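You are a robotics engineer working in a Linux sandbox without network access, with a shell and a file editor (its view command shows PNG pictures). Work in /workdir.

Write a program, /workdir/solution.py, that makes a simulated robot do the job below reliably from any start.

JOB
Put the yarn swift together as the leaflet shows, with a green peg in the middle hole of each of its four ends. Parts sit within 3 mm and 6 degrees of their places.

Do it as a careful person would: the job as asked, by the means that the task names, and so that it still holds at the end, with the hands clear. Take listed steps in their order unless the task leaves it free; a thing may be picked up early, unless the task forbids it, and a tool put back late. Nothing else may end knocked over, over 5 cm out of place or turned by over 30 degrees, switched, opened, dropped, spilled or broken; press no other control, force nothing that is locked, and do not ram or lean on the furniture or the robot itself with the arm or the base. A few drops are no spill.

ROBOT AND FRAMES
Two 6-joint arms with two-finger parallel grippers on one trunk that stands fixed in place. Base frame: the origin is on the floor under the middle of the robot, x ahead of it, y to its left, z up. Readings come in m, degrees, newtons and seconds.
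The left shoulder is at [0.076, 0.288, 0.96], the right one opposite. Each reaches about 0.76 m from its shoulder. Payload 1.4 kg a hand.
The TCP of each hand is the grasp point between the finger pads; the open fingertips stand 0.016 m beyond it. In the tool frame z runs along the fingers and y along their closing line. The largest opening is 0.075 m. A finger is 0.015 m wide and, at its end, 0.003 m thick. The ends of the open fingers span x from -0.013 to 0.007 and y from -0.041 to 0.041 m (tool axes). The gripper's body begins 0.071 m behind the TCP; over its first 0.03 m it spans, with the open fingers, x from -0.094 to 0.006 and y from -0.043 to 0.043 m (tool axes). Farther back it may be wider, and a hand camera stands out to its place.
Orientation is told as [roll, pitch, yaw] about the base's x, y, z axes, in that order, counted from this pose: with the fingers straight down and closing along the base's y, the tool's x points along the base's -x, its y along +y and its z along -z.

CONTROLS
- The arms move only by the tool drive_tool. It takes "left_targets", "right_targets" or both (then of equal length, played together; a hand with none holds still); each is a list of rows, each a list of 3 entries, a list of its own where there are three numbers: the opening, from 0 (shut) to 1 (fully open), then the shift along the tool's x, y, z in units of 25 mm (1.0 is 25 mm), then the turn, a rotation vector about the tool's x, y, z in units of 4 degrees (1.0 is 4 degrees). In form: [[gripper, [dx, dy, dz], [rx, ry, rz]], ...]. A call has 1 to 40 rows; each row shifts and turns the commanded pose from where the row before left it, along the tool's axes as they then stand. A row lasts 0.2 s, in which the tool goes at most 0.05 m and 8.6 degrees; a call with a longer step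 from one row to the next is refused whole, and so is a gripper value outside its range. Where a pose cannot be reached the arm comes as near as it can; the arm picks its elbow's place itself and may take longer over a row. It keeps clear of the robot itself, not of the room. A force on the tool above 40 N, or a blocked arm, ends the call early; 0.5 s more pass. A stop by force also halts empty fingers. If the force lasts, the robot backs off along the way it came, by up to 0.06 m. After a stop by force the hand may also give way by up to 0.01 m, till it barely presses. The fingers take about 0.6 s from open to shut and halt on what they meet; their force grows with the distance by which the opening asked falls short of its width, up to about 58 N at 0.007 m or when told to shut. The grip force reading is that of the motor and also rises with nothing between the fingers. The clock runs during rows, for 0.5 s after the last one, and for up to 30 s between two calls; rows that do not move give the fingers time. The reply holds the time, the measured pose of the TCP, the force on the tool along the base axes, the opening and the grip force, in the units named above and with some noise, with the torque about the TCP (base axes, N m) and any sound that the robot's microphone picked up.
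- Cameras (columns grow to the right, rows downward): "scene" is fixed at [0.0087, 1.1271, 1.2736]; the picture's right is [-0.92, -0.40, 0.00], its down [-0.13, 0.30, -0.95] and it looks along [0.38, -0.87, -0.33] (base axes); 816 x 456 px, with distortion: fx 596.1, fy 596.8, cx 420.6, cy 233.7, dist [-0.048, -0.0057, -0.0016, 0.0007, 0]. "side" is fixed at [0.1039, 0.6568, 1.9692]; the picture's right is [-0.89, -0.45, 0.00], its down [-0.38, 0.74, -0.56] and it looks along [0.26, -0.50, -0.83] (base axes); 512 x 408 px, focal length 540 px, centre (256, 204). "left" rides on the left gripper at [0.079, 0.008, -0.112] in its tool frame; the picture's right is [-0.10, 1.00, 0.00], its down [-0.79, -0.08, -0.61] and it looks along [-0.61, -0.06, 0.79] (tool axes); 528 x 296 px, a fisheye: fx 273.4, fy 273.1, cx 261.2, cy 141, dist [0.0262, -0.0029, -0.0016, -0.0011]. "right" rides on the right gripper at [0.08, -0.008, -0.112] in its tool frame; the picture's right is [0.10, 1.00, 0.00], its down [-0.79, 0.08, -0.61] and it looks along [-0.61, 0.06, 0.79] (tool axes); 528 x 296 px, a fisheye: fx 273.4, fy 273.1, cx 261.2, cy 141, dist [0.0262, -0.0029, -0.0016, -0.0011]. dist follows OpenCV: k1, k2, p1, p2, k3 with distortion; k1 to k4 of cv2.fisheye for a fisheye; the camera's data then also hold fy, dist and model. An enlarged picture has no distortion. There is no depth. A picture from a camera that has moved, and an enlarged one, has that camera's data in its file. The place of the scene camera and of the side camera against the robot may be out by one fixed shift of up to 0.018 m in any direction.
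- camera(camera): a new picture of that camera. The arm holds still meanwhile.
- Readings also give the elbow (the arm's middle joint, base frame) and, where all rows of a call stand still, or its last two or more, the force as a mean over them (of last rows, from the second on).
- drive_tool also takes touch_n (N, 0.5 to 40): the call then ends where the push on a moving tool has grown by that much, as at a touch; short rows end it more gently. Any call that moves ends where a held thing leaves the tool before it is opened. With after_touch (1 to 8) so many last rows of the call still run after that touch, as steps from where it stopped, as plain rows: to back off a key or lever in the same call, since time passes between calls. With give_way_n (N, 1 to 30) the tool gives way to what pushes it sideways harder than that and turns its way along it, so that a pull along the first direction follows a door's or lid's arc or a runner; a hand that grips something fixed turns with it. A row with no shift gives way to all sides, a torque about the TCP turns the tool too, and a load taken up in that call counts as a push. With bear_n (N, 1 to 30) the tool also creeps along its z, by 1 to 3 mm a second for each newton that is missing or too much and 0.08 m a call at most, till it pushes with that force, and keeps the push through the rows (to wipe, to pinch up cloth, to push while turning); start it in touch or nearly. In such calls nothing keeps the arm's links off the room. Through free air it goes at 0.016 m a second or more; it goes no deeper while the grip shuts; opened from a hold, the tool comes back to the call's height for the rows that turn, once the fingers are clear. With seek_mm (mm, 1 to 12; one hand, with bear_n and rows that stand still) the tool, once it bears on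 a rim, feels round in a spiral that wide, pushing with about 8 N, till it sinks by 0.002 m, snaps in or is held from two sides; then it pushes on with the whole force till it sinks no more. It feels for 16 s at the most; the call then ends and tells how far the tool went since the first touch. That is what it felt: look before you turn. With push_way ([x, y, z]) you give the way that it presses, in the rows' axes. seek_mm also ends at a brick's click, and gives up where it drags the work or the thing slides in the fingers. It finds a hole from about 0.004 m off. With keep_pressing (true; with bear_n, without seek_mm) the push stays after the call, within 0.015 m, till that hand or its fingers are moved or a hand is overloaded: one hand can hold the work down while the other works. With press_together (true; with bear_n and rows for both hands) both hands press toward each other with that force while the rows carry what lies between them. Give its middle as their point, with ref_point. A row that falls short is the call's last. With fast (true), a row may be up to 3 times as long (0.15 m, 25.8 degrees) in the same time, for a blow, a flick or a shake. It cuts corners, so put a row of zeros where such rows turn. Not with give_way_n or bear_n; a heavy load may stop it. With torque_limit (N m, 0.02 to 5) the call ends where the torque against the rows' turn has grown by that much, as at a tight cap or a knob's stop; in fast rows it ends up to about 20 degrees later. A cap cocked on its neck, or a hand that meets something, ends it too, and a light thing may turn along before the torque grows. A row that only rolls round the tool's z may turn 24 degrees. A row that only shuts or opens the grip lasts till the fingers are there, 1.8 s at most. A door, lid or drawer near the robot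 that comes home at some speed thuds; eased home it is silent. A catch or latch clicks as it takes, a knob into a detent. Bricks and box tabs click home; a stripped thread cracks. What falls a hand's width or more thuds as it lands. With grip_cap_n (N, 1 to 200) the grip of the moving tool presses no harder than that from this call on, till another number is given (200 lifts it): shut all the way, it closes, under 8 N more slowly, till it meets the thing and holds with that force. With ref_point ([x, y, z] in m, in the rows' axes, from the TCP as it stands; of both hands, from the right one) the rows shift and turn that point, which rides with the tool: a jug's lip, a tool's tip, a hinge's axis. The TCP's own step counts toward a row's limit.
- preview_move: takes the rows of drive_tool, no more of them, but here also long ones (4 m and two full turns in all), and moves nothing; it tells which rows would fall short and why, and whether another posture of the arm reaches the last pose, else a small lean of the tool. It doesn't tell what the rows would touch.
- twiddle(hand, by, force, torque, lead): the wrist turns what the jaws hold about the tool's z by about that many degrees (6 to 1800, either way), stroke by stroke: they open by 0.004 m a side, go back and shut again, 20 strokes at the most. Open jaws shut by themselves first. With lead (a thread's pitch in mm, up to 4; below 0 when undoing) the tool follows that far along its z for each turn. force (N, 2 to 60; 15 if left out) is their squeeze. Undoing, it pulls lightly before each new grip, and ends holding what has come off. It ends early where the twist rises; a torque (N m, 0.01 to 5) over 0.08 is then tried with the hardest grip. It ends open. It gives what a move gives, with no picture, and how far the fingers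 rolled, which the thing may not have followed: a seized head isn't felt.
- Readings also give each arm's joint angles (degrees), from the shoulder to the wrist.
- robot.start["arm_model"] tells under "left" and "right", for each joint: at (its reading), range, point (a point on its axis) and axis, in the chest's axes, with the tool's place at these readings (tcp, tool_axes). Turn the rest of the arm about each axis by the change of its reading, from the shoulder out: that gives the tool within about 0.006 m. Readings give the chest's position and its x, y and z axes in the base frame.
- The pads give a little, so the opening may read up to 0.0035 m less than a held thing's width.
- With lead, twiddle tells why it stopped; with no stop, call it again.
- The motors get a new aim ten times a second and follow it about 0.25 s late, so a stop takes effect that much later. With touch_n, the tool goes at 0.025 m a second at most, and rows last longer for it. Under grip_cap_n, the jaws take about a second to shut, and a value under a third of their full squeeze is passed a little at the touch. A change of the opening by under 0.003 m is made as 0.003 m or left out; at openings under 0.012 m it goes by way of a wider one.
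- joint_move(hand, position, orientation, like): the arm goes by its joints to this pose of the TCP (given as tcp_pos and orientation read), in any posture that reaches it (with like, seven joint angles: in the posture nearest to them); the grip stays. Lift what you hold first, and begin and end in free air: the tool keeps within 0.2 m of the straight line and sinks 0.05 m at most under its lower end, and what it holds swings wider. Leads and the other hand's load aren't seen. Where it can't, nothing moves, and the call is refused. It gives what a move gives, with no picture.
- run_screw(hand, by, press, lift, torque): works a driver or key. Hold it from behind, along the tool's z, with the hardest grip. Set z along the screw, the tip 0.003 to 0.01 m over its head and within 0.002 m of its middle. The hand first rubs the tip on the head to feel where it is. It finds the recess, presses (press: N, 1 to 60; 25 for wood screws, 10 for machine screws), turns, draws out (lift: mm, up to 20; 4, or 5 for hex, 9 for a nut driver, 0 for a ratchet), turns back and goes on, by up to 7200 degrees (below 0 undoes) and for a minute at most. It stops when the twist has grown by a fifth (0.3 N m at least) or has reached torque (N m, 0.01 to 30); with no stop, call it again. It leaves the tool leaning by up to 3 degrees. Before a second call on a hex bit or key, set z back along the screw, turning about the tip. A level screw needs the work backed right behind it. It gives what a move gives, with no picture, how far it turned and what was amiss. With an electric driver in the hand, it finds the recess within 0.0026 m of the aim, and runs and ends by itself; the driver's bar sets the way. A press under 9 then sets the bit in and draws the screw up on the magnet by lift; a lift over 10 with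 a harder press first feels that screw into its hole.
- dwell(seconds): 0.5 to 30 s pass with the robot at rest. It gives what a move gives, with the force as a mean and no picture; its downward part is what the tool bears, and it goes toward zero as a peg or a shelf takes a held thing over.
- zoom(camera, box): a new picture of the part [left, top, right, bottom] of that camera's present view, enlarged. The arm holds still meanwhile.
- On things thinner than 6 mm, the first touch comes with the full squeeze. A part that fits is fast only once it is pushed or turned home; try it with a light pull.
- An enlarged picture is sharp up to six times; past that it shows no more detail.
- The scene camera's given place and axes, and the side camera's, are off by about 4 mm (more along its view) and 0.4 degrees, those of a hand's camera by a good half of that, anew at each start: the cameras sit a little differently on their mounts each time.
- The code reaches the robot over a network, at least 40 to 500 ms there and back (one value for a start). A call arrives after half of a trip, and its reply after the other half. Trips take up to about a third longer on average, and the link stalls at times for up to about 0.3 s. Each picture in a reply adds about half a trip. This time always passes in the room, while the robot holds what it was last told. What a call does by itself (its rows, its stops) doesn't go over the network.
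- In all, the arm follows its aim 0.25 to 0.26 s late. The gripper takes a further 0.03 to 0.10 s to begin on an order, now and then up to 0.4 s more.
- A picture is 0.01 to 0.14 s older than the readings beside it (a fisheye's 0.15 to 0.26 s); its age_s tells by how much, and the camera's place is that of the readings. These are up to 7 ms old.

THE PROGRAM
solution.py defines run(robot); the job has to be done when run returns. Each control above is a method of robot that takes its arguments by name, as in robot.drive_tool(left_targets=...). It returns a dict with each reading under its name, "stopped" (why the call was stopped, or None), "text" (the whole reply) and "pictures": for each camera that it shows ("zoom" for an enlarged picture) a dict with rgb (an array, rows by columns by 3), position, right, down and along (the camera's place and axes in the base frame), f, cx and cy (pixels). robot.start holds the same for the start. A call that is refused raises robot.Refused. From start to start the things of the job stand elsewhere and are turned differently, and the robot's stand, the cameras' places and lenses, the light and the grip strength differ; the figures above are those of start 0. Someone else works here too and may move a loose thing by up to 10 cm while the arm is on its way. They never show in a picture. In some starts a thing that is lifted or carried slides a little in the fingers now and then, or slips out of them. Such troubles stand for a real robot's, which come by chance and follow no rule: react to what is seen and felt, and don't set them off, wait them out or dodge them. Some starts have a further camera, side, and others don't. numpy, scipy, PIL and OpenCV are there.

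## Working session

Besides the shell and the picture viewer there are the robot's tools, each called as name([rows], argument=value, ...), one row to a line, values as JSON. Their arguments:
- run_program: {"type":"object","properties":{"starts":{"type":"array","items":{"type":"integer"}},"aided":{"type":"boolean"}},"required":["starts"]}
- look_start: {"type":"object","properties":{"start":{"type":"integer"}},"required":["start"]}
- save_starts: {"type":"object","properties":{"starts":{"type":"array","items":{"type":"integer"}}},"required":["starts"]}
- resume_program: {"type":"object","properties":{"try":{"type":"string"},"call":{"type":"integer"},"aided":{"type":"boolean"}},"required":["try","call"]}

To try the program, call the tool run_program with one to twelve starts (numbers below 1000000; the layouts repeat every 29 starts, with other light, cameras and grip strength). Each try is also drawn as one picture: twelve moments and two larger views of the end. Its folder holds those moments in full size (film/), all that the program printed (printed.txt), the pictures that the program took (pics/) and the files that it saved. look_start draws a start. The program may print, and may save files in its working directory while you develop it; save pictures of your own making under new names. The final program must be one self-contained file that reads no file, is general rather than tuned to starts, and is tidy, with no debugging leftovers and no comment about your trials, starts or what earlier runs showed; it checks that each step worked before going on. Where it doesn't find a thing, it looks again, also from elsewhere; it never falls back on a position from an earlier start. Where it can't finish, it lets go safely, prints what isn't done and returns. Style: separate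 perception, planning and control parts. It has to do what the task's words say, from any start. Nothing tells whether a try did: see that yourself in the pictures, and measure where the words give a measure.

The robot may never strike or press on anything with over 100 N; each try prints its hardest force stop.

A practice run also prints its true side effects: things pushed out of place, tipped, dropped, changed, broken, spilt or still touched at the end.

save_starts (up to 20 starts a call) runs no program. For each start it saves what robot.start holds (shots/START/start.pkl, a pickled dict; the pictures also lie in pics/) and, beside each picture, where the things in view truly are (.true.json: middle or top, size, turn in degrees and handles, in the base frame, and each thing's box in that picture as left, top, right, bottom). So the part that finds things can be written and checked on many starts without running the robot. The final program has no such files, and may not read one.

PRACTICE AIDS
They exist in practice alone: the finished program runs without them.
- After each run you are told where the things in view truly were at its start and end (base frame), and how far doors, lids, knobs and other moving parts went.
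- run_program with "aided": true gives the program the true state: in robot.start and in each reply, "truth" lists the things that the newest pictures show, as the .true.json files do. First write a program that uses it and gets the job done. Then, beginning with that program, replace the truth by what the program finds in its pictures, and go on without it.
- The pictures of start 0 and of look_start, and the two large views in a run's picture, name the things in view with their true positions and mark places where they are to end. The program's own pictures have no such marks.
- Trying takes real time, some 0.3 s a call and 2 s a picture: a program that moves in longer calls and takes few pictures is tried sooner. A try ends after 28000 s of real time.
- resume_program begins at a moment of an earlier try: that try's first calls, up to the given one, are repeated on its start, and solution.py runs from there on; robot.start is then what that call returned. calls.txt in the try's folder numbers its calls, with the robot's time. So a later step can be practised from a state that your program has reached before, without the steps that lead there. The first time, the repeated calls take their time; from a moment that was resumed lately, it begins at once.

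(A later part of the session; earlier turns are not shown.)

View /workdir/dev/m1.png

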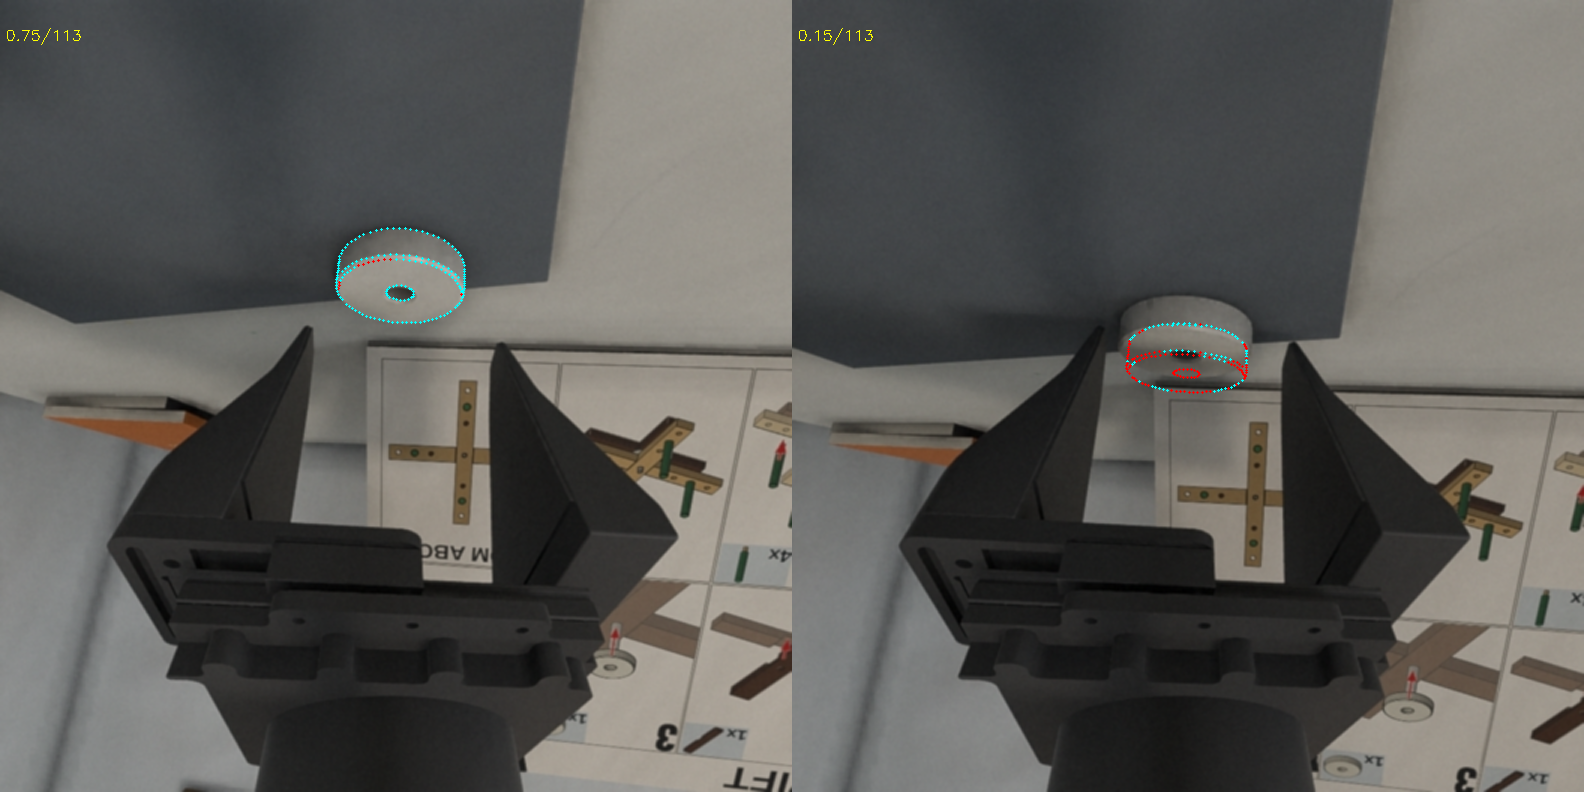

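```bash
cd /workdir && ls && cat build.sh && wc -l src/*.py dev/*.py && cat src/a_geometry.py
```

```text
build.sh
dev
pics
runs
shots
solution.py
src
start0
summ.py
#!/bin/sh
# build.sh [final]
cd /workdir; cat src/[a-z]_*.py > solution.py
[ "$1" = final ] || cat dev/z_debug.py >> solution.py
python3 -c "import ast;ast.parse(open('/workdir/solution.py').read())"
   418 src/a_geometry.py
   464 src/b_perception.py
   173 src/c_planning.py
   103 src/d_control.py
   258 src/e_job.py
    21 dev/col.py
    17 dev/common.py
    16 dev/e1.py
    19 dev/e2.py
    18 dev/e3.py
    39 dev/e4.py
    69 dev/fit0.py
    29 dev/kin0.py
    58 dev/lib0.py
    14 dev/mont.py
    39 dev/replay.py
    26 dev/t1.py
    36 dev/t10.py
    41 dev/t2.py
    24 dev/t3.py
    29 dev/t4.py
    35 dev/t5.py
     5 dev/t6.py
    23 dev/t7.py
     8 dev/t8.py
    17 dev/t9.py
    73 dev/z_debug.py
  2072 total
"""Builds the yarn swift: base, cross foot, bearing disc, two arms, four pegs.

Every part is located by fitting its edge model to a hand camera's picture. The part in
the hand and the place where it belongs are measured in the same picture, so the arm's own
errors drop out. Lengths are in metres, angles in degrees unless a name says otherwise.
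"""
import copy
import itertools
from dataclasses import dataclass, field, replace

import cv2
import numpy as np
from scipy.linalg import block_diag
from scipy.spatial.transform import Rotation

# ======================================================================================
# Geometry
# ======================================================================================

UP = np.array([0.0, 0.0, 1.0])
FINGERS_DOWN = np.diag([-1.0, 1.0, -1.0])


def rigid(rotation=np.eye(3), position=(0.0, 0.0, 0.0)):
    pose = np.eye(4)
    pose[:3, :3], pose[:3, 3] = rotation, position
    return pose


def inverse(pose):
    return np.linalg.inv(pose)


def carry(pose, points):
    """The points, given in the pose's frame, in the frame that the pose is given in."""
    return np.asarray(points, float) @ pose[:3, :3].T + pose[:3, 3]


def shift(x=0.0, y=0.0, z=0.0):
    return rigid(position=(x, y, z))


def turn(axis, degrees):
    vector = np.zeros(3)
    vector["xyz".index(axis)] = np.radians(degrees)
    return rigid(cv2.Rodrigues(vector)[0])


def twist(vector):
    """The pose made of a shift (first three entries) and a rotation vector in radians."""
    return rigid(cv2.Rodrigues(np.asarray(vector[3:], float))[0], vector[:3])


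def untwist(pose):
    return np.r_[pose[:3, 3], Rotation.from_matrix(pose[:3, :3]).as_rotvec()]


def swayed(pivot, vector):
    """The motion that shifts the pivot and turns about it, along the room's axes."""
    return shift(*pivot) @ twist(vector) @ shift(*-pivot)


def sway_between(first, second):
    return np.r_[second[:3, 3] - first[:3, 3], untwist(second @ inverse(first))[3:]]


def level(x, y, z, yaw=0.0):
    return shift(x, y, z) @ turn("z", yaw)


def raised(pose, height):
    return shift(z=height) @ pose


def pointing(tilt):
    """A tool frame whose fingers lean from straight down toward +x by tilt."""
    return turn("y", -tilt) @ rigid(FINGERS_DOWN)


def yaw_of(pose):
    return np.degrees(np.arctan2(pose[1, 0], pose[0, 0]))


def lean_of(pose):
    """The angle between the pose's z axis and the vertical, either way up."""
    return np.degrees(np.arccos(min(1.0, abs(pose[2, 2]))))


def wrap(angle, period=360.0):
    return (angle + period / 2) % period - period / 2


def unit(vectors):
    vectors = np.asarray(vectors, float)
    return vectors / (np.linalg.norm(vectors, axis=-1, keepdims=True) + 1e-12)


def apart(first, second):
    """Distance and angle between two poses."""
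    step = untwist(inverse(first) @ second)
    return np.linalg.norm(step[:3]), np.degrees(np.linalg.norm(step[3:]))


def spread(xy, z, lean, yaw):
    """Standard deviations of a pose, from millimetres and degrees."""
    return np.r_[np.array([xy, xy, z]) / 1000, np.radians(np.r_[np.ones(2) * lean, yaw])]


def aligned(pose, axis):
    """The pose turned the shortest way about its origin so that its z lies along axis."""
    cross = np.cross(pose[:3, 2], axis)
    angle = np.arctan2(np.linalg.norm(cross), pose[:3, 2] @ axis)
    return rigid(cv2.Rodrigues(unit(cross) * angle)[0] @ pose[:3, :3], pose[:3, 3])


# ======================================================================================
# The robot
# ======================================================================================

ARM_ROOT = {"left": np.array([0.06, 0.3, 0.96]), "right": np.array([0.06, -0.3, 0.96])}
SHOULDER_OUT, UPPER_ARM, FOREARM, WRIST_DROP = 0.02, 0.264, (0.245, 0.06), 0.074
TCP_FROM_WRIST = np.array([-0.044, 0.0, -0.1662])
JOINT_RANGE = np.array([[-140, 140], [-88, 118], [16, 175], [-88, 88], [-88, 88], [-118, 118]])
FULL_OPENING = 0.075


def forward(side, joints):
    """The tool pose at these joint angles: swing, shoulder, elbow, pitch, roll, twist."""
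    swing, shoulder, elbow, pitch, roll, spin = joints
    return (level(*ARM_ROOT[side], swing) @ shift(SHOULDER_OUT) @ turn("y", shoulder)
            @ shift(z=UPPER_ARM) @ turn("y", elbow - 90) @ shift(FOREARM[0], 0, FOREARM[1])
            @ turn("y", pitch - 90) @ shift(z=-WRIST_DROP) @ turn("x", roll) @ turn("z", spin)
            @ rigid(FINGERS_DOWN, TCP_FROM_WRIST))


def joints_of(side, poses):
    """Joint angles for one or many tool poses, and how far each is from a stretched arm."""
    hand = poses[..., :3, :3] @ FINGERS_DOWN
    wrist = poses[..., :3, 3] - hand @ TCP_FROM_WRIST - ARM_ROOT[side]
    swing = np.arctan2(wrist[..., 1], wrist[..., 0])
    c, s = np.cos(swing), np.sin(swing)
    outward = c[..., None] * hand[..., 0, :] + s[..., None] * hand[..., 1, :]
    across = c[..., None] * hand[..., 1, :] - s[..., None] * hand[..., 0, :]
    slope = np.arctan2(outward[..., 2], hand[..., 2, 2])
    roll = np.arcsin(np.clip(-across[..., 2], -1, 1))
    spin = np.arctan2(across[..., 0], across[..., 1])
    out = np.hypot(wrist[..., 0], wrist[..., 1]) - SHOULDER_OUT + WRIST_DROP * np.sin(slope)
    up = wrist[..., 2] + WRIST_DROP * np.cos(slope)
    span, forearm = np.hypot(out, up), np.hypot(*FOREARM)
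    bend = np.arccos(np.clip((span**2 - UPPER_ARM**2 - forearm**2) / (2 * UPPER_ARM * forearm), -1, 1))
    shoulder = np.arctan2(out, up) - np.arctan2(forearm * np.sin(bend), UPPER_ARM + forearm * np.cos(bend))
    elbow = bend + np.arctan2(FOREARM[1], FOREARM[0])
    joints = np.stack([swing, shoulder, elbow, np.pi + slope - shoulder - elbow, roll, spin], axis=-1)
    return np.degrees(joints), UPPER_ARM + forearm - span


class ArmModel:
    """An arm's kinematics and its errors, as far as its camera has revealed them.

    The errors are six lasting joint offsets, six that come and go with the posture (degrees),
    and a shift of the tool (millimetres).
    """
    LASTING, PASSING, SHIFT = [1.5, 2.0, 2.0, 4.0, 3.0, 3.0], 0.3, 3.0
    TIP_DOUBT = 0.006       # the readings are much truer in position than in orientation

    def __init__(self, side):
        self.side, self.errors, self.last_joints = side, np.zeros(15), np.zeros(6)
        self.covariance = np.diag(np.r_[self.LASTING, [self.PASSING] * 6, [self.SHIFT] * 3]**2)
        slope = self._sensitivity(shift(*ARM_ROOT[side] + (0.38, 0, -0.1)) @ pointing(10))[:3]
        gain = self.covariance @ slope.T @ np.linalg.inv(slope @ self.covariance @ slope.T
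                                                         + self.TIP_DOUBT**2 * np.eye(3))
        self.covariance -= gain @ slope @ self.covariance

    def true_pose(self, read, change=0.0):
        errors = self.errors + change
        joints = joints_of(self.side, read)[0] + errors[:6] + errors[6:12]
        return forward(self.side, joints) @ shift(*errors[12:] / 1000)

    def read_joints(self, poses):
        joints, slack = joints_of(self.side, np.asarray(poses) @ shift(*-self.errors[12:] / 1000))
        return joints - self.errors[:6] - self.errors[6:12], slack

    def read_pose(self, pose):
        return forward(self.side, self.read_joints(pose)[0])

    def margin(self, poses):
        """The room left at each pose: degrees to a joint's stop, or millimetres of stretch."""
        joints, slack = self.read_joints(poses)
        room = np.minimum(joints - JOINT_RANGE[:, 0], JOINT_RANGE[:, 1] - joints)
        return np.minimum(room.min(axis=-1), 1000 * slack)

    def _sensitivity(self, read):
        pose = self.true_pose(read)
        return np.array([sway_between(pose, self.true_pose(read, 0.01 * step)) / 0.01 for step in np.eye(15)]).T

    def expect(self, read):
        """The tool's likely true pose at a new reading, and the covariance of that."""
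        joints = joints_of(self.side, read)[0]
        kept = np.ones(15)
        kept[6:12] = 0.95 * np.exp(-np.linalg.norm(joints - self.last_joints) / 60)
        self.errors, self.last_joints = kept * self.errors, joints
        self.covariance = np.outer(kept, kept) * self.covariance + np.diag((1 - kept**2) * self.PASSING**2)
        slope = self._sensitivity(read)
        return self.true_pose(read), slope @ self.covariance @ slope.T + np.diag(spread(0.1, 0.1, 0.01, 0.01)**2)

    def learn(self, read, before, seen, after):
        """Takes in where a picture put the tool, with the doubts before and after it."""
        gain = self.covariance @ self._sensitivity(read).T @ np.linalg.inv(before)
        self.covariance -= gain @ (before - after) @ gain.T
        for _ in range(2):
            self.errors += gain @ sway_between(self.true_pose(read), seen)


# A finger's cross-sections along the tool's z: (z, rear x, front x, thickness).
FINGER_SECTIONS = [(0.016, -0.013, 0.005, 0.003), (0.0, -0.022, 0.006, 0.007),
                   (-0.02, -0.036, 0.006, 0.014), (-0.058, -0.08, 0.006, 0.029),
                   (-0.075, -0.094, 0.006, 0.029)]
PALM = ((-0.094, -0.048, -0.2), (0.006, 0.048, -0.064))


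def corners(low, high):
    return np.array(list(itertools.product(*zip(low, high))), float)


def gripper_hulls(opening):
    """Convex pieces of the gripper in the tool frame, each as its corner points."""
    hulls = [corners(*PALM)]
    for sign in (-1, 1):
        rings = [[(x, sign * (opening / 2 + y), z) for x in (rear, front) for y in (0, thick)]
                 for z, rear, front, thick in FINGER_SECTIONS]
        hulls += [np.array(a + b) for a, b in zip(rings, rings[1:])]
    return hulls


def gripper_points(opening):
    """Points on the fingers, and on the palm, wrist and camera, in the tool frame."""
    z, rear, front, thick = np.array(FINGER_SECTIONS[::-1]).T
    fingers = [(x, sign * (opening / 2 + y), height)
               for height in np.arange(0.016, -0.07, -0.006) for sign in (-1, 1)
               for x in np.linspace(np.interp(height, z, rear), np.interp(height, z, front), 5)
               for y in (0, np.interp(height, z, thick))]
    palm = itertools.product(np.linspace(-0.094, 0.006, 7), np.linspace(-0.048, 0.048, 7),
                             np.linspace(-0.27, -0.064, 10))
    camera = itertools.product(np.linspace(0.02, 0.096, 6), (-0.022, 0, 0.022), (-0.128, -0.112, -0.096))
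    return np.array(fingers), np.array(list(palm) + list(camera))


# ======================================================================================
# The parts
# ======================================================================================

TABLE = 0.74
BAR_WIDTH, BAR_HEIGHT, NOTCH_WIDTH, NOTCH_BEVEL = 0.034, 0.018, 0.0346, 0.0015
FOOT_LENGTH, ARM_LENGTH = 0.24, 0.32
BORE_RADIUS, HOLE_RADIUS, HOLE_OFFSETS = 0.0053, 0.005, (0.07, 0.105, 0.14)
PIN_RADIUS, PIN_TOP, PIN_BEVEL = 0.005, 0.051, 0.002
DISC_RADIUS, DISC_HEIGHT, DISC_BEVEL = 0.024, 0.012, 0.001
PEG_RADIUS, PEG_LENGTH, TENON_RADIUS, TENON_LENGTH = 0.008, 0.085, 0.0047, 0.017
BOARD_SIZE, RAIL_TOP, SOCKET_TOP = (0.33, 0.25, 0.006), 0.014, 0.024

WOOD, DARK, GREEN, WHITE, SLATE, STEEL = range(6)
EDGE = np.dtype([("point", float, 3), ("tangent", float, 3), ("face", float, 3),
                 ("other_face", float, 3), ("colour", int), ("hole", bool)])


def edge_samples(points, tangents, face, other_face, colour, hole=False):
    samples = np.zeros(len(points), EDGE)
    for name, value in zip(EDGE.names, (points, tangents, face, other_face, colour, hole)):
        samples[name] = value
    return samples


def straight_edge(start, end, face, other_face, colour, spacing=0.002):
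    start, run = np.asarray(start, float), np.subtract(end, start)
    count = max(1, round(np.linalg.norm(run) / spacing))
    shares = (np.arange(count)[:, None] + 0.5) / count
    return edge_samples(start + shares * run, unit(run), face, other_face, colour)


def round_edge(centre, radius, face, other_face, colour, hole=False):
    """A circle about z; each of its two faces is given as (radial, axial) normal."""
    count = int(np.clip(radius / 0.00025, 20, 72))
    angles = (np.arange(count) + 0.5) * 2 * np.pi / count
    radial = np.c_[np.cos(angles), np.sin(angles), 0 * angles]
    normals = [unit(out * radial + up * UP) for out, up in (face, other_face)]
    return edge_samples(centre + radius * radial, np.cross(UP, radial), *normals, colour, hole)


def hole_rims(x, radius, bottom, top, colour):
    return [round_edge((x, 0, z), radius, (0, way), (-1, 0), colour, hole=True)
            for z, way in ((bottom, -1), (top, 1))]


@dataclass(eq=False)
class Shape:
    """Sharp edges, and the solids (boxes, and cylinders about z) that a part is made of."""
    colour: int
    edges: np.ndarray
    boxes: list = field(default_factory=list)        # (low corner, high corner)
    cylinders: list = field(default_factory=list)    # (radius, bottom, top, colour)

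    def bounds(self):
        return self.edges["point"].min(axis=0), self.edges["point"].max(axis=0)

    def outline(self, eye):
        """The edges, with the lines at which the cylinders curve out of sight."""
        pieces, distance = [self.edges], np.hypot(eye[0], eye[1])
        toward = unit([eye[0], eye[1], 0.0])
        for (radius, bottom, top, colour), sign in itertools.product(self.cylinders, (-1, 1)):
            if distance > radius:
                share = radius / distance
                out = share * toward + sign * np.sqrt(1 - share**2) * np.cross(UP, toward)
                pieces.append(straight_edge(radius * out + bottom * UP, radius * out + top * UP,
                                            unit(out + 0.2 * toward), unit(out - 0.2 * toward),
                                            colour, spacing=0.001))
        return np.concatenate(pieces)

    def distance(self, points):
        """How far each point is from the part; below zero inside it."""
        gaps = [np.maximum(low - points, points - high) for low, high in self.boxes]
        gaps += [np.c_[np.hypot(points[:, 0], points[:, 1]) - radius,
                       np.maximum(bottom - points[:, 2], points[:, 2] - top)]
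                 for radius, bottom, top, _ in self.cylinders]
        return np.min([np.linalg.norm(np.maximum(gap, 0), axis=1) + np.minimum(gap.max(axis=1), 0)
                       for gap in gaps], axis=0)

    def hides(self, points, eye):
        """Whether the sight line from each point to the eye passes through the part."""
        rays = eye - points
        rays[abs(rays) < 1e-9] = 1e-9
        hidden = np.zeros(len(points), bool)
        for low, high in self.boxes:
            a, b = (low - points) / rays, (high - points) / rays
            enter, leave = np.minimum(a, b).max(axis=1), np.maximum(a, b).min(axis=1)
            hidden |= (leave > np.maximum(enter, 0)) & (enter < 1)
        for radius, bottom, top, _ in self.cylinders:
            square = (rays[:, :2]**2).sum(axis=1)
            middle = -(points[:, :2] * rays[:, :2]).sum(axis=1) / square
            half = middle**2 - ((points[:, :2]**2).sum(axis=1) - radius**2) / square
            root = np.sqrt(np.maximum(half, 0))
            a, b = (bottom - points[:, 2]) / rays[:, 2], (top - points[:, 2]) / rays[:, 2]
            enter = np.maximum(middle - root, np.minimum(a, b))
            leave = np.minimum(middle + root, np.maximum(a, b))
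            hidden |= (half > 0) & (leave > np.maximum(enter, 0)) & (enter < 1)
        return hidden


def bar_shape(length, colour, notch_up, holes=(), pin=False):
    """A bar along x with a half-lap notch; the origin is the middle of the notch's floor."""
    w, h, n, b = BAR_WIDTH / 2, BAR_HEIGHT / 2, NOTCH_WIDTH / 2, NOTCH_BEVEL
    way, end = (1 if notch_up else -1), length / 2
    half = [(end, -h), (end, h), (n + b, h), (n, h - b), (n, 0)]
    profile = np.array([(x, 0, way * z) for x, z in half + [(-x, z) for x, z in half[::-1]]])
    runs = np.roll(profile, -1, axis=0) - profile
    normals = way * unit(np.cross((0, 1, 0), runs))
    edges, side = [], np.array([0, w, 0])
    for i, (point, run, normal) in enumerate(zip(profile, runs, normals)):
        edges += [straight_edge(point + s * side, point + run + s * side, normal, (0, s, 0), colour)
                  for s in (-1, 1)]
        if point[2] != 0:
            edges.append(straight_edge(point - side, point + side, normals[i - 1], normal, colour))
    for x in holes:
        edges += hole_rims(x, HOLE_RADIUS, -h, h, colour) + hole_rims(-x, HOLE_RADIUS, -h, h, colour)
    cylinders = []
    if pin:
        cylinders = [(PIN_RADIUS, 0.0, PIN_TOP - PIN_BEVEL, STEEL)]
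        edges += [round_edge((0, 0, PIN_TOP - PIN_BEVEL), PIN_RADIUS, (1, 1), (1, 0), STEEL),
                  round_edge((0, 0, PIN_TOP), PIN_RADIUS - PIN_BEVEL, (0, 1), (1, 1), STEEL)]
    else:
        edges += hole_rims(0.0, BORE_RADIUS, *sorted((0.0, -way * h)), colour)
    blocks = [(-end, end, -h, 0), (n + b, end, 0, h), (-end, -n - b, 0, h),
              (n, n + b, 0, h - b), (-n - b, -n, 0, h - b)]
    boxes = [(np.array([x0, -w, min(way * z0, way * z1)]), np.array([x1, w, max(way * z0, way * z1)]))
             for x0, x1, z0, z1 in blocks]
    return Shape(colour, np.concatenate(edges), boxes, cylinders)


def disc_shape():
    """The bearing disc about z; the origin is its middle."""
    h, b, edges = DISC_HEIGHT / 2, DISC_BEVEL, []
    for way in (-1, 1):
        edges += [round_edge((0, 0, way * h), DISC_RADIUS - b, (0, way), (1, way), WHITE),
                  round_edge((0, 0, way * (h - b)), DISC_RADIUS, (1, way), (1, 0), WHITE),
                  round_edge((0, 0, way * (h - b)), BORE_RADIUS, (0, way), (-1, 0), WHITE, hole=True)]
    return Shape(WHITE, np.concatenate(edges), cylinders=[(DISC_RADIUS, b - h, h - b, WHITE)])


def peg_shape(tenon):
    """A peg along z; the origin is the middle of its shoulder, with the tenon below."""
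    b, tip = 0.001, 0.0015
    edges = [round_edge((0, 0, PEG_LENGTH), PEG_RADIUS - b, (0, 1), (1, 1), GREEN),
             round_edge((0, 0, PEG_LENGTH - b), PEG_RADIUS, (1, 1), (1, 0), GREEN),
             round_edge((0, 0, 0), PEG_RADIUS, (0, -1), (1, 0), GREEN)]
    cylinders = [(PEG_RADIUS, 0.0, PEG_LENGTH - b, GREEN)]
    if tenon:
        edges += [round_edge((0, 0, tip - TENON_LENGTH), TENON_RADIUS, (1, -1), (1, 0), WOOD),
                  round_edge((0, 0, -TENON_LENGTH), TENON_RADIUS - tip, (0, -1), (1, -1), WOOD)]
        cylinders.append((TENON_RADIUS, tip - TENON_LENGTH, 0.0, WOOD))
    return Shape(GREEN, np.concatenate(edges), cylinders=cylinders)


def board_shape():
    """The slate-coloured top of a parts board; the origin is its middle."""
    x, y = BOARD_SIZE[0] / 2, BOARD_SIZE[1] / 2
    ring = np.array([(x, y, 0), (-x, y, 0), (-x, -y, 0), (x, -y, 0)])
    edges = [straight_edge(a, b, UP, unit(0.1 * unit(a + b) - UP), SLATE, spacing=0.005)
             for a, b in zip(ring, np.roll(ring, -1, axis=0))]
    return Shape(SLATE, np.concatenate(edges), [(np.array([-x, -y, -BOARD_SIZE[2]]), np.array([x, y, -0.001]))])


BASE = bar_shape(FOOT_LENGTH, DARK, True, pin=True)
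FOOT = bar_shape(FOOT_LENGTH, DARK, False)
LOWER_ARM = bar_shape(ARM_LENGTH, WOOD, True, HOLE_OFFSETS)
UPPER_ARM_BAR = bar_shape(ARM_LENGTH, WOOD, False, HOLE_OFFSETS)
DISC, BOARD = disc_shape(), board_shape()
PEG, SEATED_PEG = peg_shape(tenon=True), peg_shape(tenon=False)
```

```bash
cd /workdir && cat src/b_perception.py
```

```text
# ======================================================================================
# Perception
# ======================================================================================

GRIPPER_GREY = 0.25     # the fingers' brightness where the table's is 1
MAP_STEP = 0.002
MAP_X, MAP_Y = np.arange(0.15, 0.95, MAP_STEP), np.arange(-0.75, 0.75, MAP_STEP)


def ramp(values, zero, one):
    return np.clip((values - zero) / (one - zero), 0, 1)


def likeness(rgb, colour):
    """How much each white-balanced pixel looks like the colour class, from 0 to 1."""
    logs = np.log(np.maximum(rgb, 0) + 0.01)
    red, blue, light = logs[..., 0] - logs[..., 1], logs[..., 2] - logs[..., 1], rgb[..., 1]
    if colour == WOOD:
        return ramp(blue, -0.1, -0.25) * ramp(red, -0.1, 0.03) * ramp(red + 0.35 * blue, 0.2, 0.12) \
            * ramp(light, 0.2, 0.35)
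    if colour == DARK:
        return ramp(red, 0.05, 0.18) * ramp(red + 0.35 * blue, 0.04, 0.11) * ramp(light, 0.8, 0.55)
    if colour == GREEN:
        return ramp(red, -0.15, -0.35) * ramp(blue, -0.03, -0.15)
    if colour == SLATE:
        return ramp(blue - red, -0.2, -0.05) * ramp(red, -0.35, -0.2) * ramp(light, 0.8, 0.6)
    grey = ramp(np.hypot(red, blue), 0.22, 0.12)
    return grey * ramp(light, 0.55, 0.9) if colour == WHITE else grey * ramp(light, 1.0, 0.5)


def camera_pose(shot):
    axes = np.array([shot["right"], shot["down"], shot["along"]]).T
    left, _, right = np.linalg.svd(axes)
    return rigid(left @ right, shot["position"])


class Picture:
    """An enlarged, distortion-free picture of a hand camera, placed in the room."""

    def __init__(self, shot, mount, tool, doubt, opening, gains=None):
        self.tool, self.pose, self.doubt = tool, tool @ mount, doubt
        self.focal, self.centre = shot["f"], np.array([shot["cx"], shot["cy"]]) - 0.5
        raw = cv2.GaussianBlur(shot["rgb"].astype(np.float32), (0, 0), 0.6)
        self.size = np.array(raw.shape[1::-1])
        gripper = np.zeros(raw.shape[:2], np.uint8)
        for hull in gripper_hulls(opening):
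            outline = np.clip(self.project(carry(tool, hull))[0], -1e5, 1e5)
            cv2.fillConvexPoly(gripper, cv2.convexHull(outline.round().astype(np.int32)), 1)
        self.gains = self._white_balance(raw, gripper) if gains is None else gains
        self.rgb = raw * self.gains
        margin = 2 * int(0.012 * self.focal) + 1
        self.clear = 1.0 - cv2.dilate(gripper, np.ones((margin, margin), np.uint8)).astype(np.float32)

    @staticmethod
    def _white_balance(raw, gripper):
        """Gains that make the grey fingers neutral and the brightest wide grey surface 1."""
        fingers = raw[cv2.erode(gripper, np.ones((25, 25), np.uint8)) > 0]
        fingers = fingers[fingers[:, 1] <= np.percentile(fingers[:, 1], 70)]
        gains = GRIPPER_GREY / np.median(fingers, axis=0)
        seen = (raw * gains)[(gripper == 0) & (likeness(raw * gains, WHITE) > 0.5)]
        if len(seen) > 0.1 * gripper.size:
            gains = gains / np.percentile(seen[:, 1], 70)
        return gains.astype(np.float32)

    @property
    def eye(self):
        return self.pose[:3, 3]

    def moved(self, motion):
        other = copy.copy(self)
        other.tool, other.pose = motion @ self.tool, motion @ self.pose
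        return other

    def project(self, points):
        """Pixels and depths of points of the room."""
        local = (points - self.eye) @ self.pose[:3, :3]
        depth = local[..., 2]
        return local[..., :2] / np.maximum(depth, 0.005)[..., None] * self.focal + self.centre, depth

    def sample(self, image, pixels):
        pixels = pixels.astype(np.float32)
        return cv2.remap(image, pixels[..., 0], pixels[..., 1], cv2.INTER_LINEAR)

    def shows(self, points, border=2.0):
        pixels, depth = self.project(points)
        inside = (depth > 0.02) & np.all((pixels > border) & (pixels < self.size - 1 - border), axis=-1)
        return inside & (self.sample(self.clear, pixels[None])[0] > 0.99)

    def from_above(self, image, height):
        """The image laid on the level plane at this height, and where the plane is in view."""
        x, y = np.meshgrid(MAP_X, MAP_Y, indexing="ij")
        pixels, depth = self.project(np.stack([x, y, np.full_like(x, height)], axis=-1))
        seen = (self.sample(self.clear, pixels) > 0.99) & (depth > 0.02)
        return self.sample(image.astype(np.float32), pixels), seen.astype(np.float32)


@dataclass
class Item:
    """A part at a pose; spread tells how far it may be from there."""
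    shape: Shape
    pose: np.ndarray
    spread: np.ndarray = field(default_factory=lambda: spread(5, 3, 2, 4))
    held: bool = False
    support: float = 0.0    # the share of its outline that the picture bears out
    merit: float = 0.0      # edge points borne out around its middle, less those that are not
    seen: int = 0           # outline points in view
    information: np.ndarray = None    # how tightly the picture fixes it, in its own axes

    @property
    def place(self):
        return self.pose[:3, 3]

    @property
    def found(self):
        return self.seen >= 25 and self.support >= 0.55

    def moved(self, motion):
        return replace(self, pose=motion @ self.pose)


def visible_edges(picture, item, scene):
    """The item's edge samples that the picture should show, with a flag for outline edges."""
    eye = carry(inverse(item.pose), picture.eye)
    edges = item.shape.outline(eye)
    sight = unit(eye - edges["point"])
    one, other = (edges["face"] * sight).sum(axis=1), (edges["other_face"] * sight).sum(axis=1)
    outline = (one * other < 0) & ~edges["hole"]
    keep = np.where(edges["hole"], one > 0.15, outline | (np.minimum(one, other) > 0.3))
    keep &= picture.shows(carry(item.pose, edges["point"]))
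    edges, outline = edges[keep], outline[keep]
    lifted = edges["point"] + 0.0002 * (edges["face"] + edges["other_face"])
    lifted[edges["hole"]] += 0.002 * edges["face"][edges["hole"]]
    keep = np.ones(len(edges), bool)
    for body in scene:
        local = inverse(body.pose)
        keep &= ~body.shape.hides(carry(local @ item.pose, lifted), carry(local, picture.eye))
    return edges[keep], outline[keep]


def edge_frames(picture, pose, edges):
    """Each edge sample's pixel, its direction there, and the outward direction across it."""
    points, rotation = carry(pose, edges["point"]), pose[:3, :3]
    pixels = picture.project(points)[0]
    along = unit(picture.project(points + 1e-4 * edges["tangent"] @ rotation.T)[0] - pixels)
    outward = np.where(edges["hole"][:, None], edges["other_face"], edges["face"] + edges["other_face"])
    lean = picture.project(points + 1e-4 * outward @ rotation.T)[0] - pixels
    across = along[:, ::-1] * (1, -1)
    return pixels, along, across * np.where((across * lean).sum(axis=1) < 0, -1, 1)[:, None]


def slide(picture, item, scene, reach):
    """The item shifted over the table, by up to reach, to where its outline shows best."""
    edges, outline = visible_edges(picture, item, scene)
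    edges = edges[(outline | edges["hole"]) & (edges["colour"] == item.shape.colour)]
    if len(edges) < 10:
        return item
    edges = edges[::1 + len(edges) // 150]
    across = edge_frames(picture, item.pose, edges)[2]
    steps = np.arange(-reach, reach + 0.001, 0.002)
    shifts = np.array(list(itertools.product(steps, steps, [0.0])))
    pixels = picture.project(carry(item.pose, edges["point"]) + shifts[:, None])[0]
    inner, outer = (picture.sample(picture.rgb, pixels + way * across) for way in (-2.5, 2.5))
    lighter = inner.mean(axis=2) - outer.mean(axis=2)
    contrast = np.linalg.norm(inner - outer, axis=2) / (0.15 + np.minimum(inner, outer).mean(axis=2))
    kind = np.where(edges["hole"], lighter > 0, 1.3 - likeness(outer, item.shape.colour))
    score = np.sqrt(np.minimum(contrast, 0.4)) * kind * likeness(inner, item.shape.colour)
    score = (score * picture.sample(picture.clear, pixels)).mean(axis=1)
    score *= 1 - 0.15 * np.linalg.norm(shifts, axis=1) / reach
    return item.moved(shift(*shifts[score.argmax()]))


def match_edges(picture, pose, edges, outline, reach):
    """For each edge sample, the best fitting image edge within reach pixels across it."""
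    pixels, along, across = edge_frames(picture, pose, edges)
    steps = np.arange(-reach - 2, reach + 2.01, 0.5)
    track = pixels[:, None] + steps[:, None] * across[:, None]
    colours = sum(picture.sample(picture.rgb, track + side * along[:, None]) for side in (-1, 0, 1)) / 3
    clear = picture.sample(picture.clear, track) > 0.99
    like = np.zeros(colours.shape[:2])
    for colour in set(edges["colour"]):
        like[edges["colour"] == colour] = likeness(colours[edges["colour"] == colour], colour)
    slope = np.linalg.norm(colours[:, 2:] - colours[:, :-2], axis=2)[:, 2:-2]
    light = colours.mean(axis=2)
    inner, outer = like[:, :-8], like[:, 8:]
    darker = light[:, :-8] - light[:, 8:]
    kind = np.where(outline[:, None], 1.15 - outer, 0.3)
    kind = np.where(edges["hole"][:, None], darker > 0, kind) * (inner + 0.05)
    here = slope[:, 1:-1]
    contrast = here / (0.15 + np.minimum(light[:, :-8], light[:, 8:]))
    peak = (here >= slope[:, :-2]) & (here >= slope[:, 2:]) & (contrast > 0.035) & clear[:, 4:-4]
    score = peak * np.sqrt(contrast) * kind * np.exp(-(steps[4:-4] / reach)**2)
    best, rows = score.argmax(axis=1), np.arange(len(edges))
    before, at, after = (slope[rows, best + k] for k in range(3))
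    offset = steps[best + 4] + 0.25 * (before - after) / np.minimum(before - 2 * at + after, -1e-9)
    valid = (score[rows, best] > 0) & (abs(offset) < reach + 1)
    return pixels + np.where(valid, offset, 0)[:, None] * across, across, valid, inner[rows, best]


def edge_equations(picture, points, targets, across):
    """Pixel misses, and how they change as each point moves through the room."""
    pixels, depth = picture.project(points)
    slant = (pixels - picture.centre) / picture.focal
    gradient = np.c_[across, -(across * slant).sum(axis=1)] * (picture.focal / depth)[:, None]
    return ((pixels - targets) * across).sum(axis=1), gradient @ picture.pose[:3, :3].T


def lever(pose, points, gradient):
    return np.c_[gradient @ pose[:3, :3], np.cross(points - pose[:3, 3], gradient) @ pose[:3, :3]]


def fit(picture, items, others=()):
    """Moves the camera and the items, each within its doubt, until their edges match.

    Others only hide things. Returns the corrected picture and the moved items.
    """
    prior = block_diag(np.linalg.inv(picture.doubt), *[np.diag(item.spread**-2) for item in items])
    state = np.zeros(len(prior))

    def placed():
        sway = swayed(picture.tool[:3, 3], state[:6])
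        return picture.moved(sway), [
            replace(item, pose=(sway if item.held else np.eye(4)) @ item.pose @ twist(own), support=0.0, seen=0)
            for item, own in zip(items, state[6:].reshape(-1, 6))]

    widest = np.array([np.clip(1.6 * item.spread[0], 0.004, 0.02) * picture.focal
                       / np.linalg.norm(item.place - picture.eye) for item in items]).clip(3, 40)
    for radii in np.round(np.vstack([widest, np.geomspace(widest, 2, 6), np.full(len(items), 2)])):
        view, current = placed()
        matches = {}
        for k, item in enumerate(current):
            edges, outline = visible_edges(view, item, current + list(others))
            if len(edges):
                matches[k] = edges, outline, match_edges(view, item.pose, edges, outline, radii[k])
        for _ in range(3):
            normal, pull = prior.copy(), -prior @ state
            for k, (edges, _, (targets, across, valid, _)) in matches.items():
                points = carry(current[k].pose, edges["point"])
                miss, gradient = edge_equations(view, points, targets, across)
                rows = np.c_[lever(shift(*view.tool[:3, 3]), points, gradient) * (0 if items[k].held else -1),
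                             lever(current[k].pose, points, gradient)]
                scale = max(0.5, radii[k] / 4)
                weight = valid / (1 + (miss / scale)**2)**1.5 / (4 * scale**2)
                columns = np.r_[:6, 6 * k + 6:6 * k + 12]
                normal[np.ix_(columns, columns)] += (rows.T * weight) @ rows
                pull[columns] -= rows.T @ (weight * miss)
            state = state + np.linalg.solve(normal, pull)
            view, current = placed()
    view.doubt = np.linalg.inv(normal)[:6, :6]
    for k, match in matches.items():
        own = slice(6 * k + 6, 6 * k + 12)
        current[k].information = normal[own, own]
        judge(view, current[k], *match)
    return view, current


def judge(picture, item, edges, outline, match):
    """Notes how well the picture bears the item out, by its weaker kind of edges."""
    targets, across, valid, colour = match
    miss = edge_equations(picture, carry(item.pose, edges["point"]), targets, across)[0]
    good = valid & (abs(miss) < 1.2) & ((colour > 0.25) | (edges["colour"] == STEEL))
    telling = outline | edges["hole"]
    lengthwise = abs(edges["tangent"][:, 0 if item.shape.boxes else 2]) > 0.9999
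    shares = [good[group].mean() for group in (telling & lengthwise, telling & ~lengthwise) if group.sum() >= 8]
    item.support, item.seen = min(shares, default=0.0), int(telling.sum())
    middle = abs(edges["point"][:, 0]) < 0.021
    item.merit = (good & middle).sum() - 2.0 * (telling & middle & ~good).sum()


def peaks(score, threshold, gap, count):
    """Map cells of the best scores, at least gap apart."""
    score, found = score.copy(), []
    while len(found) < count and score.max() > threshold:
        i, j = np.unravel_index(score.argmax(), score.shape)
        found.append((i, j))
        cv2.circle(score, (int(j), int(i)), int(gap / MAP_STEP), -1.0, -1)
    return found


def spot_slabs(picture, like, length, width, height, count=4):
    """Level poses at which a rectangle of this likeness and size may lie, best first."""
    like, seen = picture.from_above(like, height)
    evidence = cv2.resize((2 * like - 1) * seen, None, fx=0.5, fy=0.5, interpolation=cv2.INTER_AREA)
    rows, columns = evidence.shape
    side = int(np.hypot(rows, columns)) + 1
    inner = [int(size / MAP_STEP / 4) * 2 + 1 for size in (length, width)]
    outer = [inner[0] + 10, inner[1] + 6]
    best, best_yaw = np.full(evidence.shape, -1, np.float32), np.zeros(evidence.shape)
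    for yaw in range(-90, 90, 3):
        warp = cv2.getRotationMatrix2D((columns / 2, rows / 2), -yaw, 1)
        warp[:, 2] += (side / 2 - columns / 2, side / 2 - rows / 2)
        turned = cv2.warpAffine(evidence, warp, (side, side))
        core, whole = (cv2.boxFilter(turned, -1, tuple(size[::-1]), normalize=False) for size in (inner, outer))
        ring = np.prod(outer) - np.prod(inner)
        score = 0.6 * core / np.prod(inner) - 0.4 * (whole - core) / ring
        score = cv2.warpAffine(score, warp, (columns, rows), flags=cv2.INTER_LINEAR | cv2.WARP_INVERSE_MAP)
        best_yaw[score > best], best = yaw, np.maximum(score, best)
    best = cv2.resize(best, None, fx=2, fy=2, interpolation=cv2.INTER_CUBIC)
    return [level(MAP_X[i], MAP_Y[j], height, best_yaw[i // 2, j // 2])
            for i, j in peaks(best, 0.35, max(0.03, width), count)]


def spot_discs(picture, height, count=4):
    """Level poses at which a white ring with a dark hole may lie, best first."""
    light, seen = picture.from_above(np.log(picture.rgb[..., 1] + 0.05), height)
    white = picture.from_above(likeness(picture.rgb, WHITE), height)[0]
    radius = np.hypot(*np.mgrid[-18:19, -18:19]) * MAP_STEP

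    def mean(image, near, far):
        kernel = ((radius >= near) & (radius <= far)).astype(np.float32)
        return cv2.filter2D(image, -1, kernel / kernel.sum())

    face = mean(light, 0.009, 0.019)
    blotchy = np.sqrt(np.maximum(mean(light**2, 0.009, 0.019) - face**2, 0))
    score = np.minimum(face - mean(light, 0, 0.003), 0.5) + np.minimum(face - mean(light, 0.027, 0.034), 0.3)
    score = (score - 3 * blotchy) * (mean(white * seen, 0.009, 0.019) > 0.8) * seen
    return [level(MAP_X[i], MAP_Y[j], height) for i, j in peaks(score, 0.12, 0.03, count)]


def spot_pegs(picture, height, count=6):
    """Poses at which a peg may stand with its shoulder at this height, best first."""
    green = likeness(picture.rgb, GREEN)

    def layer(z):
        like, seen = picture.from_above(green, height + z)
        return cv2.blur((2 * like - 1) * seen, (5, 5))

    body = np.mean([layer(z) for z in np.linspace(0.005, PEG_LENGTH - 0.005, 6)], axis=0)
    ends = np.mean([layer(z) for z in (-0.022, -0.014, PEG_LENGTH + 0.014)], axis=0)
    return [level(MAP_X[i], MAP_Y[j], height) for i, j in peaks(0.7 * body - 0.3 * ends, 0.55, 0.04, count)]




def spot(picture, shape):
    """Guesses at where things of this shape are in the picture."""
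    if shape is BOARD:
        like = np.max([likeness(picture.rgb, colour) for colour in (SLATE, WOOD, DARK, GREEN)], axis=0)
        return [Item(shape, pose, spread(30, 3, 0.6, 8))
                for pose in spot_slabs(picture, like, *BOARD_SIZE[:2], TABLE + BOARD_SIZE[2], count=3)]
    if shape is DISC:
        return [Item(shape, raised(pose, -DISC_HEIGHT / 2), spread(3, 4, 4, 0.01))
                for pose in spot_discs(picture, TABLE + 0.016)]
    if shape is SEATED_PEG:
        return [Item(shape, pose, spread(4, 2, 1, 0.01)) for pose in spot_pegs(picture, TABLE + SOCKET_TOP)]
    length = 2 * shape.bounds()[1][0]
    return [Item(shape, raised(pose, -0.005), spread(6, 8, (0.5, 2), 6))
            for pose in spot_slabs(picture, likeness(picture.rgb, shape.colour), length, BAR_WIDTH, TABLE + 0.022)]


PEGS = ("first peg", "second peg", "third peg", "fourth peg")
BOARDS = ("one board", "other board")
SHAPES = {**dict.fromkeys(BOARDS, BOARD), "base": BASE, "cross foot": FOOT, "lower arm": LOWER_ARM,
          "upper arm": UPPER_ARM_BAR, **dict.fromkeys(PEGS, SEATED_PEG), "disc": DISC}
TWINS = {BASE: FOOT, FOOT: BASE, LOWER_ARM: UPPER_ARM_BAR, UPPER_ARM_BAR: LOWER_ARM}


class Scene:
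    """Where the things were last seen."""

    def __init__(self):
        self.things = {}
        self.built = {}     # the parts of the swift so far, each with its origin's height
        self.swift = None   # the base's pose, as all the parts on its pin tell it

    def besides(self, *names):
        return [item for name, item in self.things.items() if name not in names]

    def boards(self):
        return [self.things[name] for name in BOARDS if name in self.things]

    def expected(self, name):
        """The thing as remembered; set exactly level if it seems to rest as it should."""
        item = self.things[name]
        if item.held:
            return item
        x, y, z = item.place
        on_board = any(board.shape.distance(carry(inverse(board.pose), [(x, y, TABLE + 0.003)]))[0] < 0
                       for board in self.boards())
        if item.shape is DISC:
            rest, lean = TABLE + on_board * BOARD_SIZE[2] + DISC_HEIGHT / 2, 0.3
        elif item.shape.boxes:
            rest, lean = TABLE + on_board * RAIL_TOP + BAR_HEIGHT / 2, 0.1
        else:
            rest, lean = TABLE + SOCKET_TOP, 0.4
        rest, yaw = self.built.get(name, rest), (3 if item.shape.boxes else 0.01)
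        if lean_of(item.pose) < 2.5 and abs(z - rest) < 0.005:
            return Item(item.shape, level(x, y, rest, yaw_of(item.pose)), spread(5, 0.4, lean, yaw))
        return Item(item.shape, item.pose, spread(5, 3, (1, 2) if item.shape.boxes else 3, yaw))

    def update(self, items):
        """Remembers the items; hidden parts of the swift follow those that were seen."""
        self.things.update(items)
        on_pin = {name: items[name] for name in self.built if name in items and name not in PEGS}
        if not on_pin:
            return
        weights = [item.pose[:2, :2] @ np.linalg.inv(np.linalg.inv(item.information)[:2, :2]) @ item.pose[:2, :2].T
                   for item in on_pin.values()]
        centre = np.linalg.solve(sum(weights), sum(w @ item.place[:2] for w, item in zip(weights, on_pin.values())))
        yaw = yaw_of(self.swift)
        turns = [wrap(yaw_of(on_pin[name].pose) - yaw, 90) for name in ("base", "cross foot") if name in on_pin]
        swift = level(*centre, self.built["base"], yaw + (np.mean(turns) if turns else 0.0))
        for name in set(self.built) - set(items):
            self.things[name] = self.things[name].moved(swift @ inverse(self.swift))
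        self.swift = swift


class Sighting:
    """What one picture shows: the items found in it, and its camera as corrected by them."""

    def __init__(self, picture, scene):
        self.picture, self.scene, self.items = picture, scene, {}

    def _cover(self, names):
        things = {**self.scene.things, **self.items}
        return [item for name, item in things.items() if name not in names and item.shape is not BOARD]

    def _accept(self, picture, items):
        motion = picture.pose @ inverse(self.picture.pose)
        self.items = {**{name: item.moved(motion) for name, item in self.items.items()}, **items}
        self.picture = picture

    def in_view(self, item):
        return self.picture.shows(carry(item.pose, item.shape.edges["point"])).mean()

    def confirm(self, guesses):
        """Fits the guesses together and keeps those that the picture bears out."""
        guesses = {name: item for name, item in guesses.items() if self.in_view(item) > 0.1}
        everything = self._cover(guesses) + list(guesses.values())
        guesses = {name: item if item.held or item.shape is BOARD else slide(self.picture, item, everything, 0.024)
                   for name, item in guesses.items()}
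        while guesses:
            picture, items = fit(self.picture, list(guesses.values()), self._cover(guesses))
            found = {name: item for name, item in zip(guesses, items) if item.found}
            if len(found) == len(guesses):
                return self._accept(picture, found)
            guesses = {name: guesses[name] for name in found}

    def is_twin(self, name, item):
        """Whether the middle of this bar looks more like that of its look-alike."""
        if item.shape not in TWINS:
            return False
        twin = Item(TWINS[item.shape], item.pose, spread(1, 1, 0.3, 0.3))
        own = replace(twin, shape=item.shape)
        merits = [fit(self.picture, [guess], self._cover([name]))[1][0].merit for guess in (own, twin)]
        return merits[1] >= merits[0]

    def discover(self, name):
        """Searches the whole picture for a thing; returns whether it is there."""
        shape, trials = SHAPES[name], []
        taken = [item for other, item in {**self.scene.things, **self.items}.items()
                 if other != name and item.shape.colour == shape.colour]
        for guess in spot(self.picture, shape):
            gap = 0.15 if shape is BOARD else 0.025
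            if all(np.linalg.norm(guess.place[:2] - other.place[:2]) > gap for other in taken):
                trial = copy.copy(self)
                trial.confirm({name: guess})
                item = trial.items.get(name)
                if trial.picture is not self.picture and trial.in_view(item) > 0.7 \
                        and trial.picture.shows(item.place[None])[0] and not trial.is_twin(name, item):
                    trials.append(trial)
        if trials:
            best = max(trials, key=lambda trial: trial.items[name].support)
            self.picture, self.items = best.picture, best.items
        return bool(trials)
```

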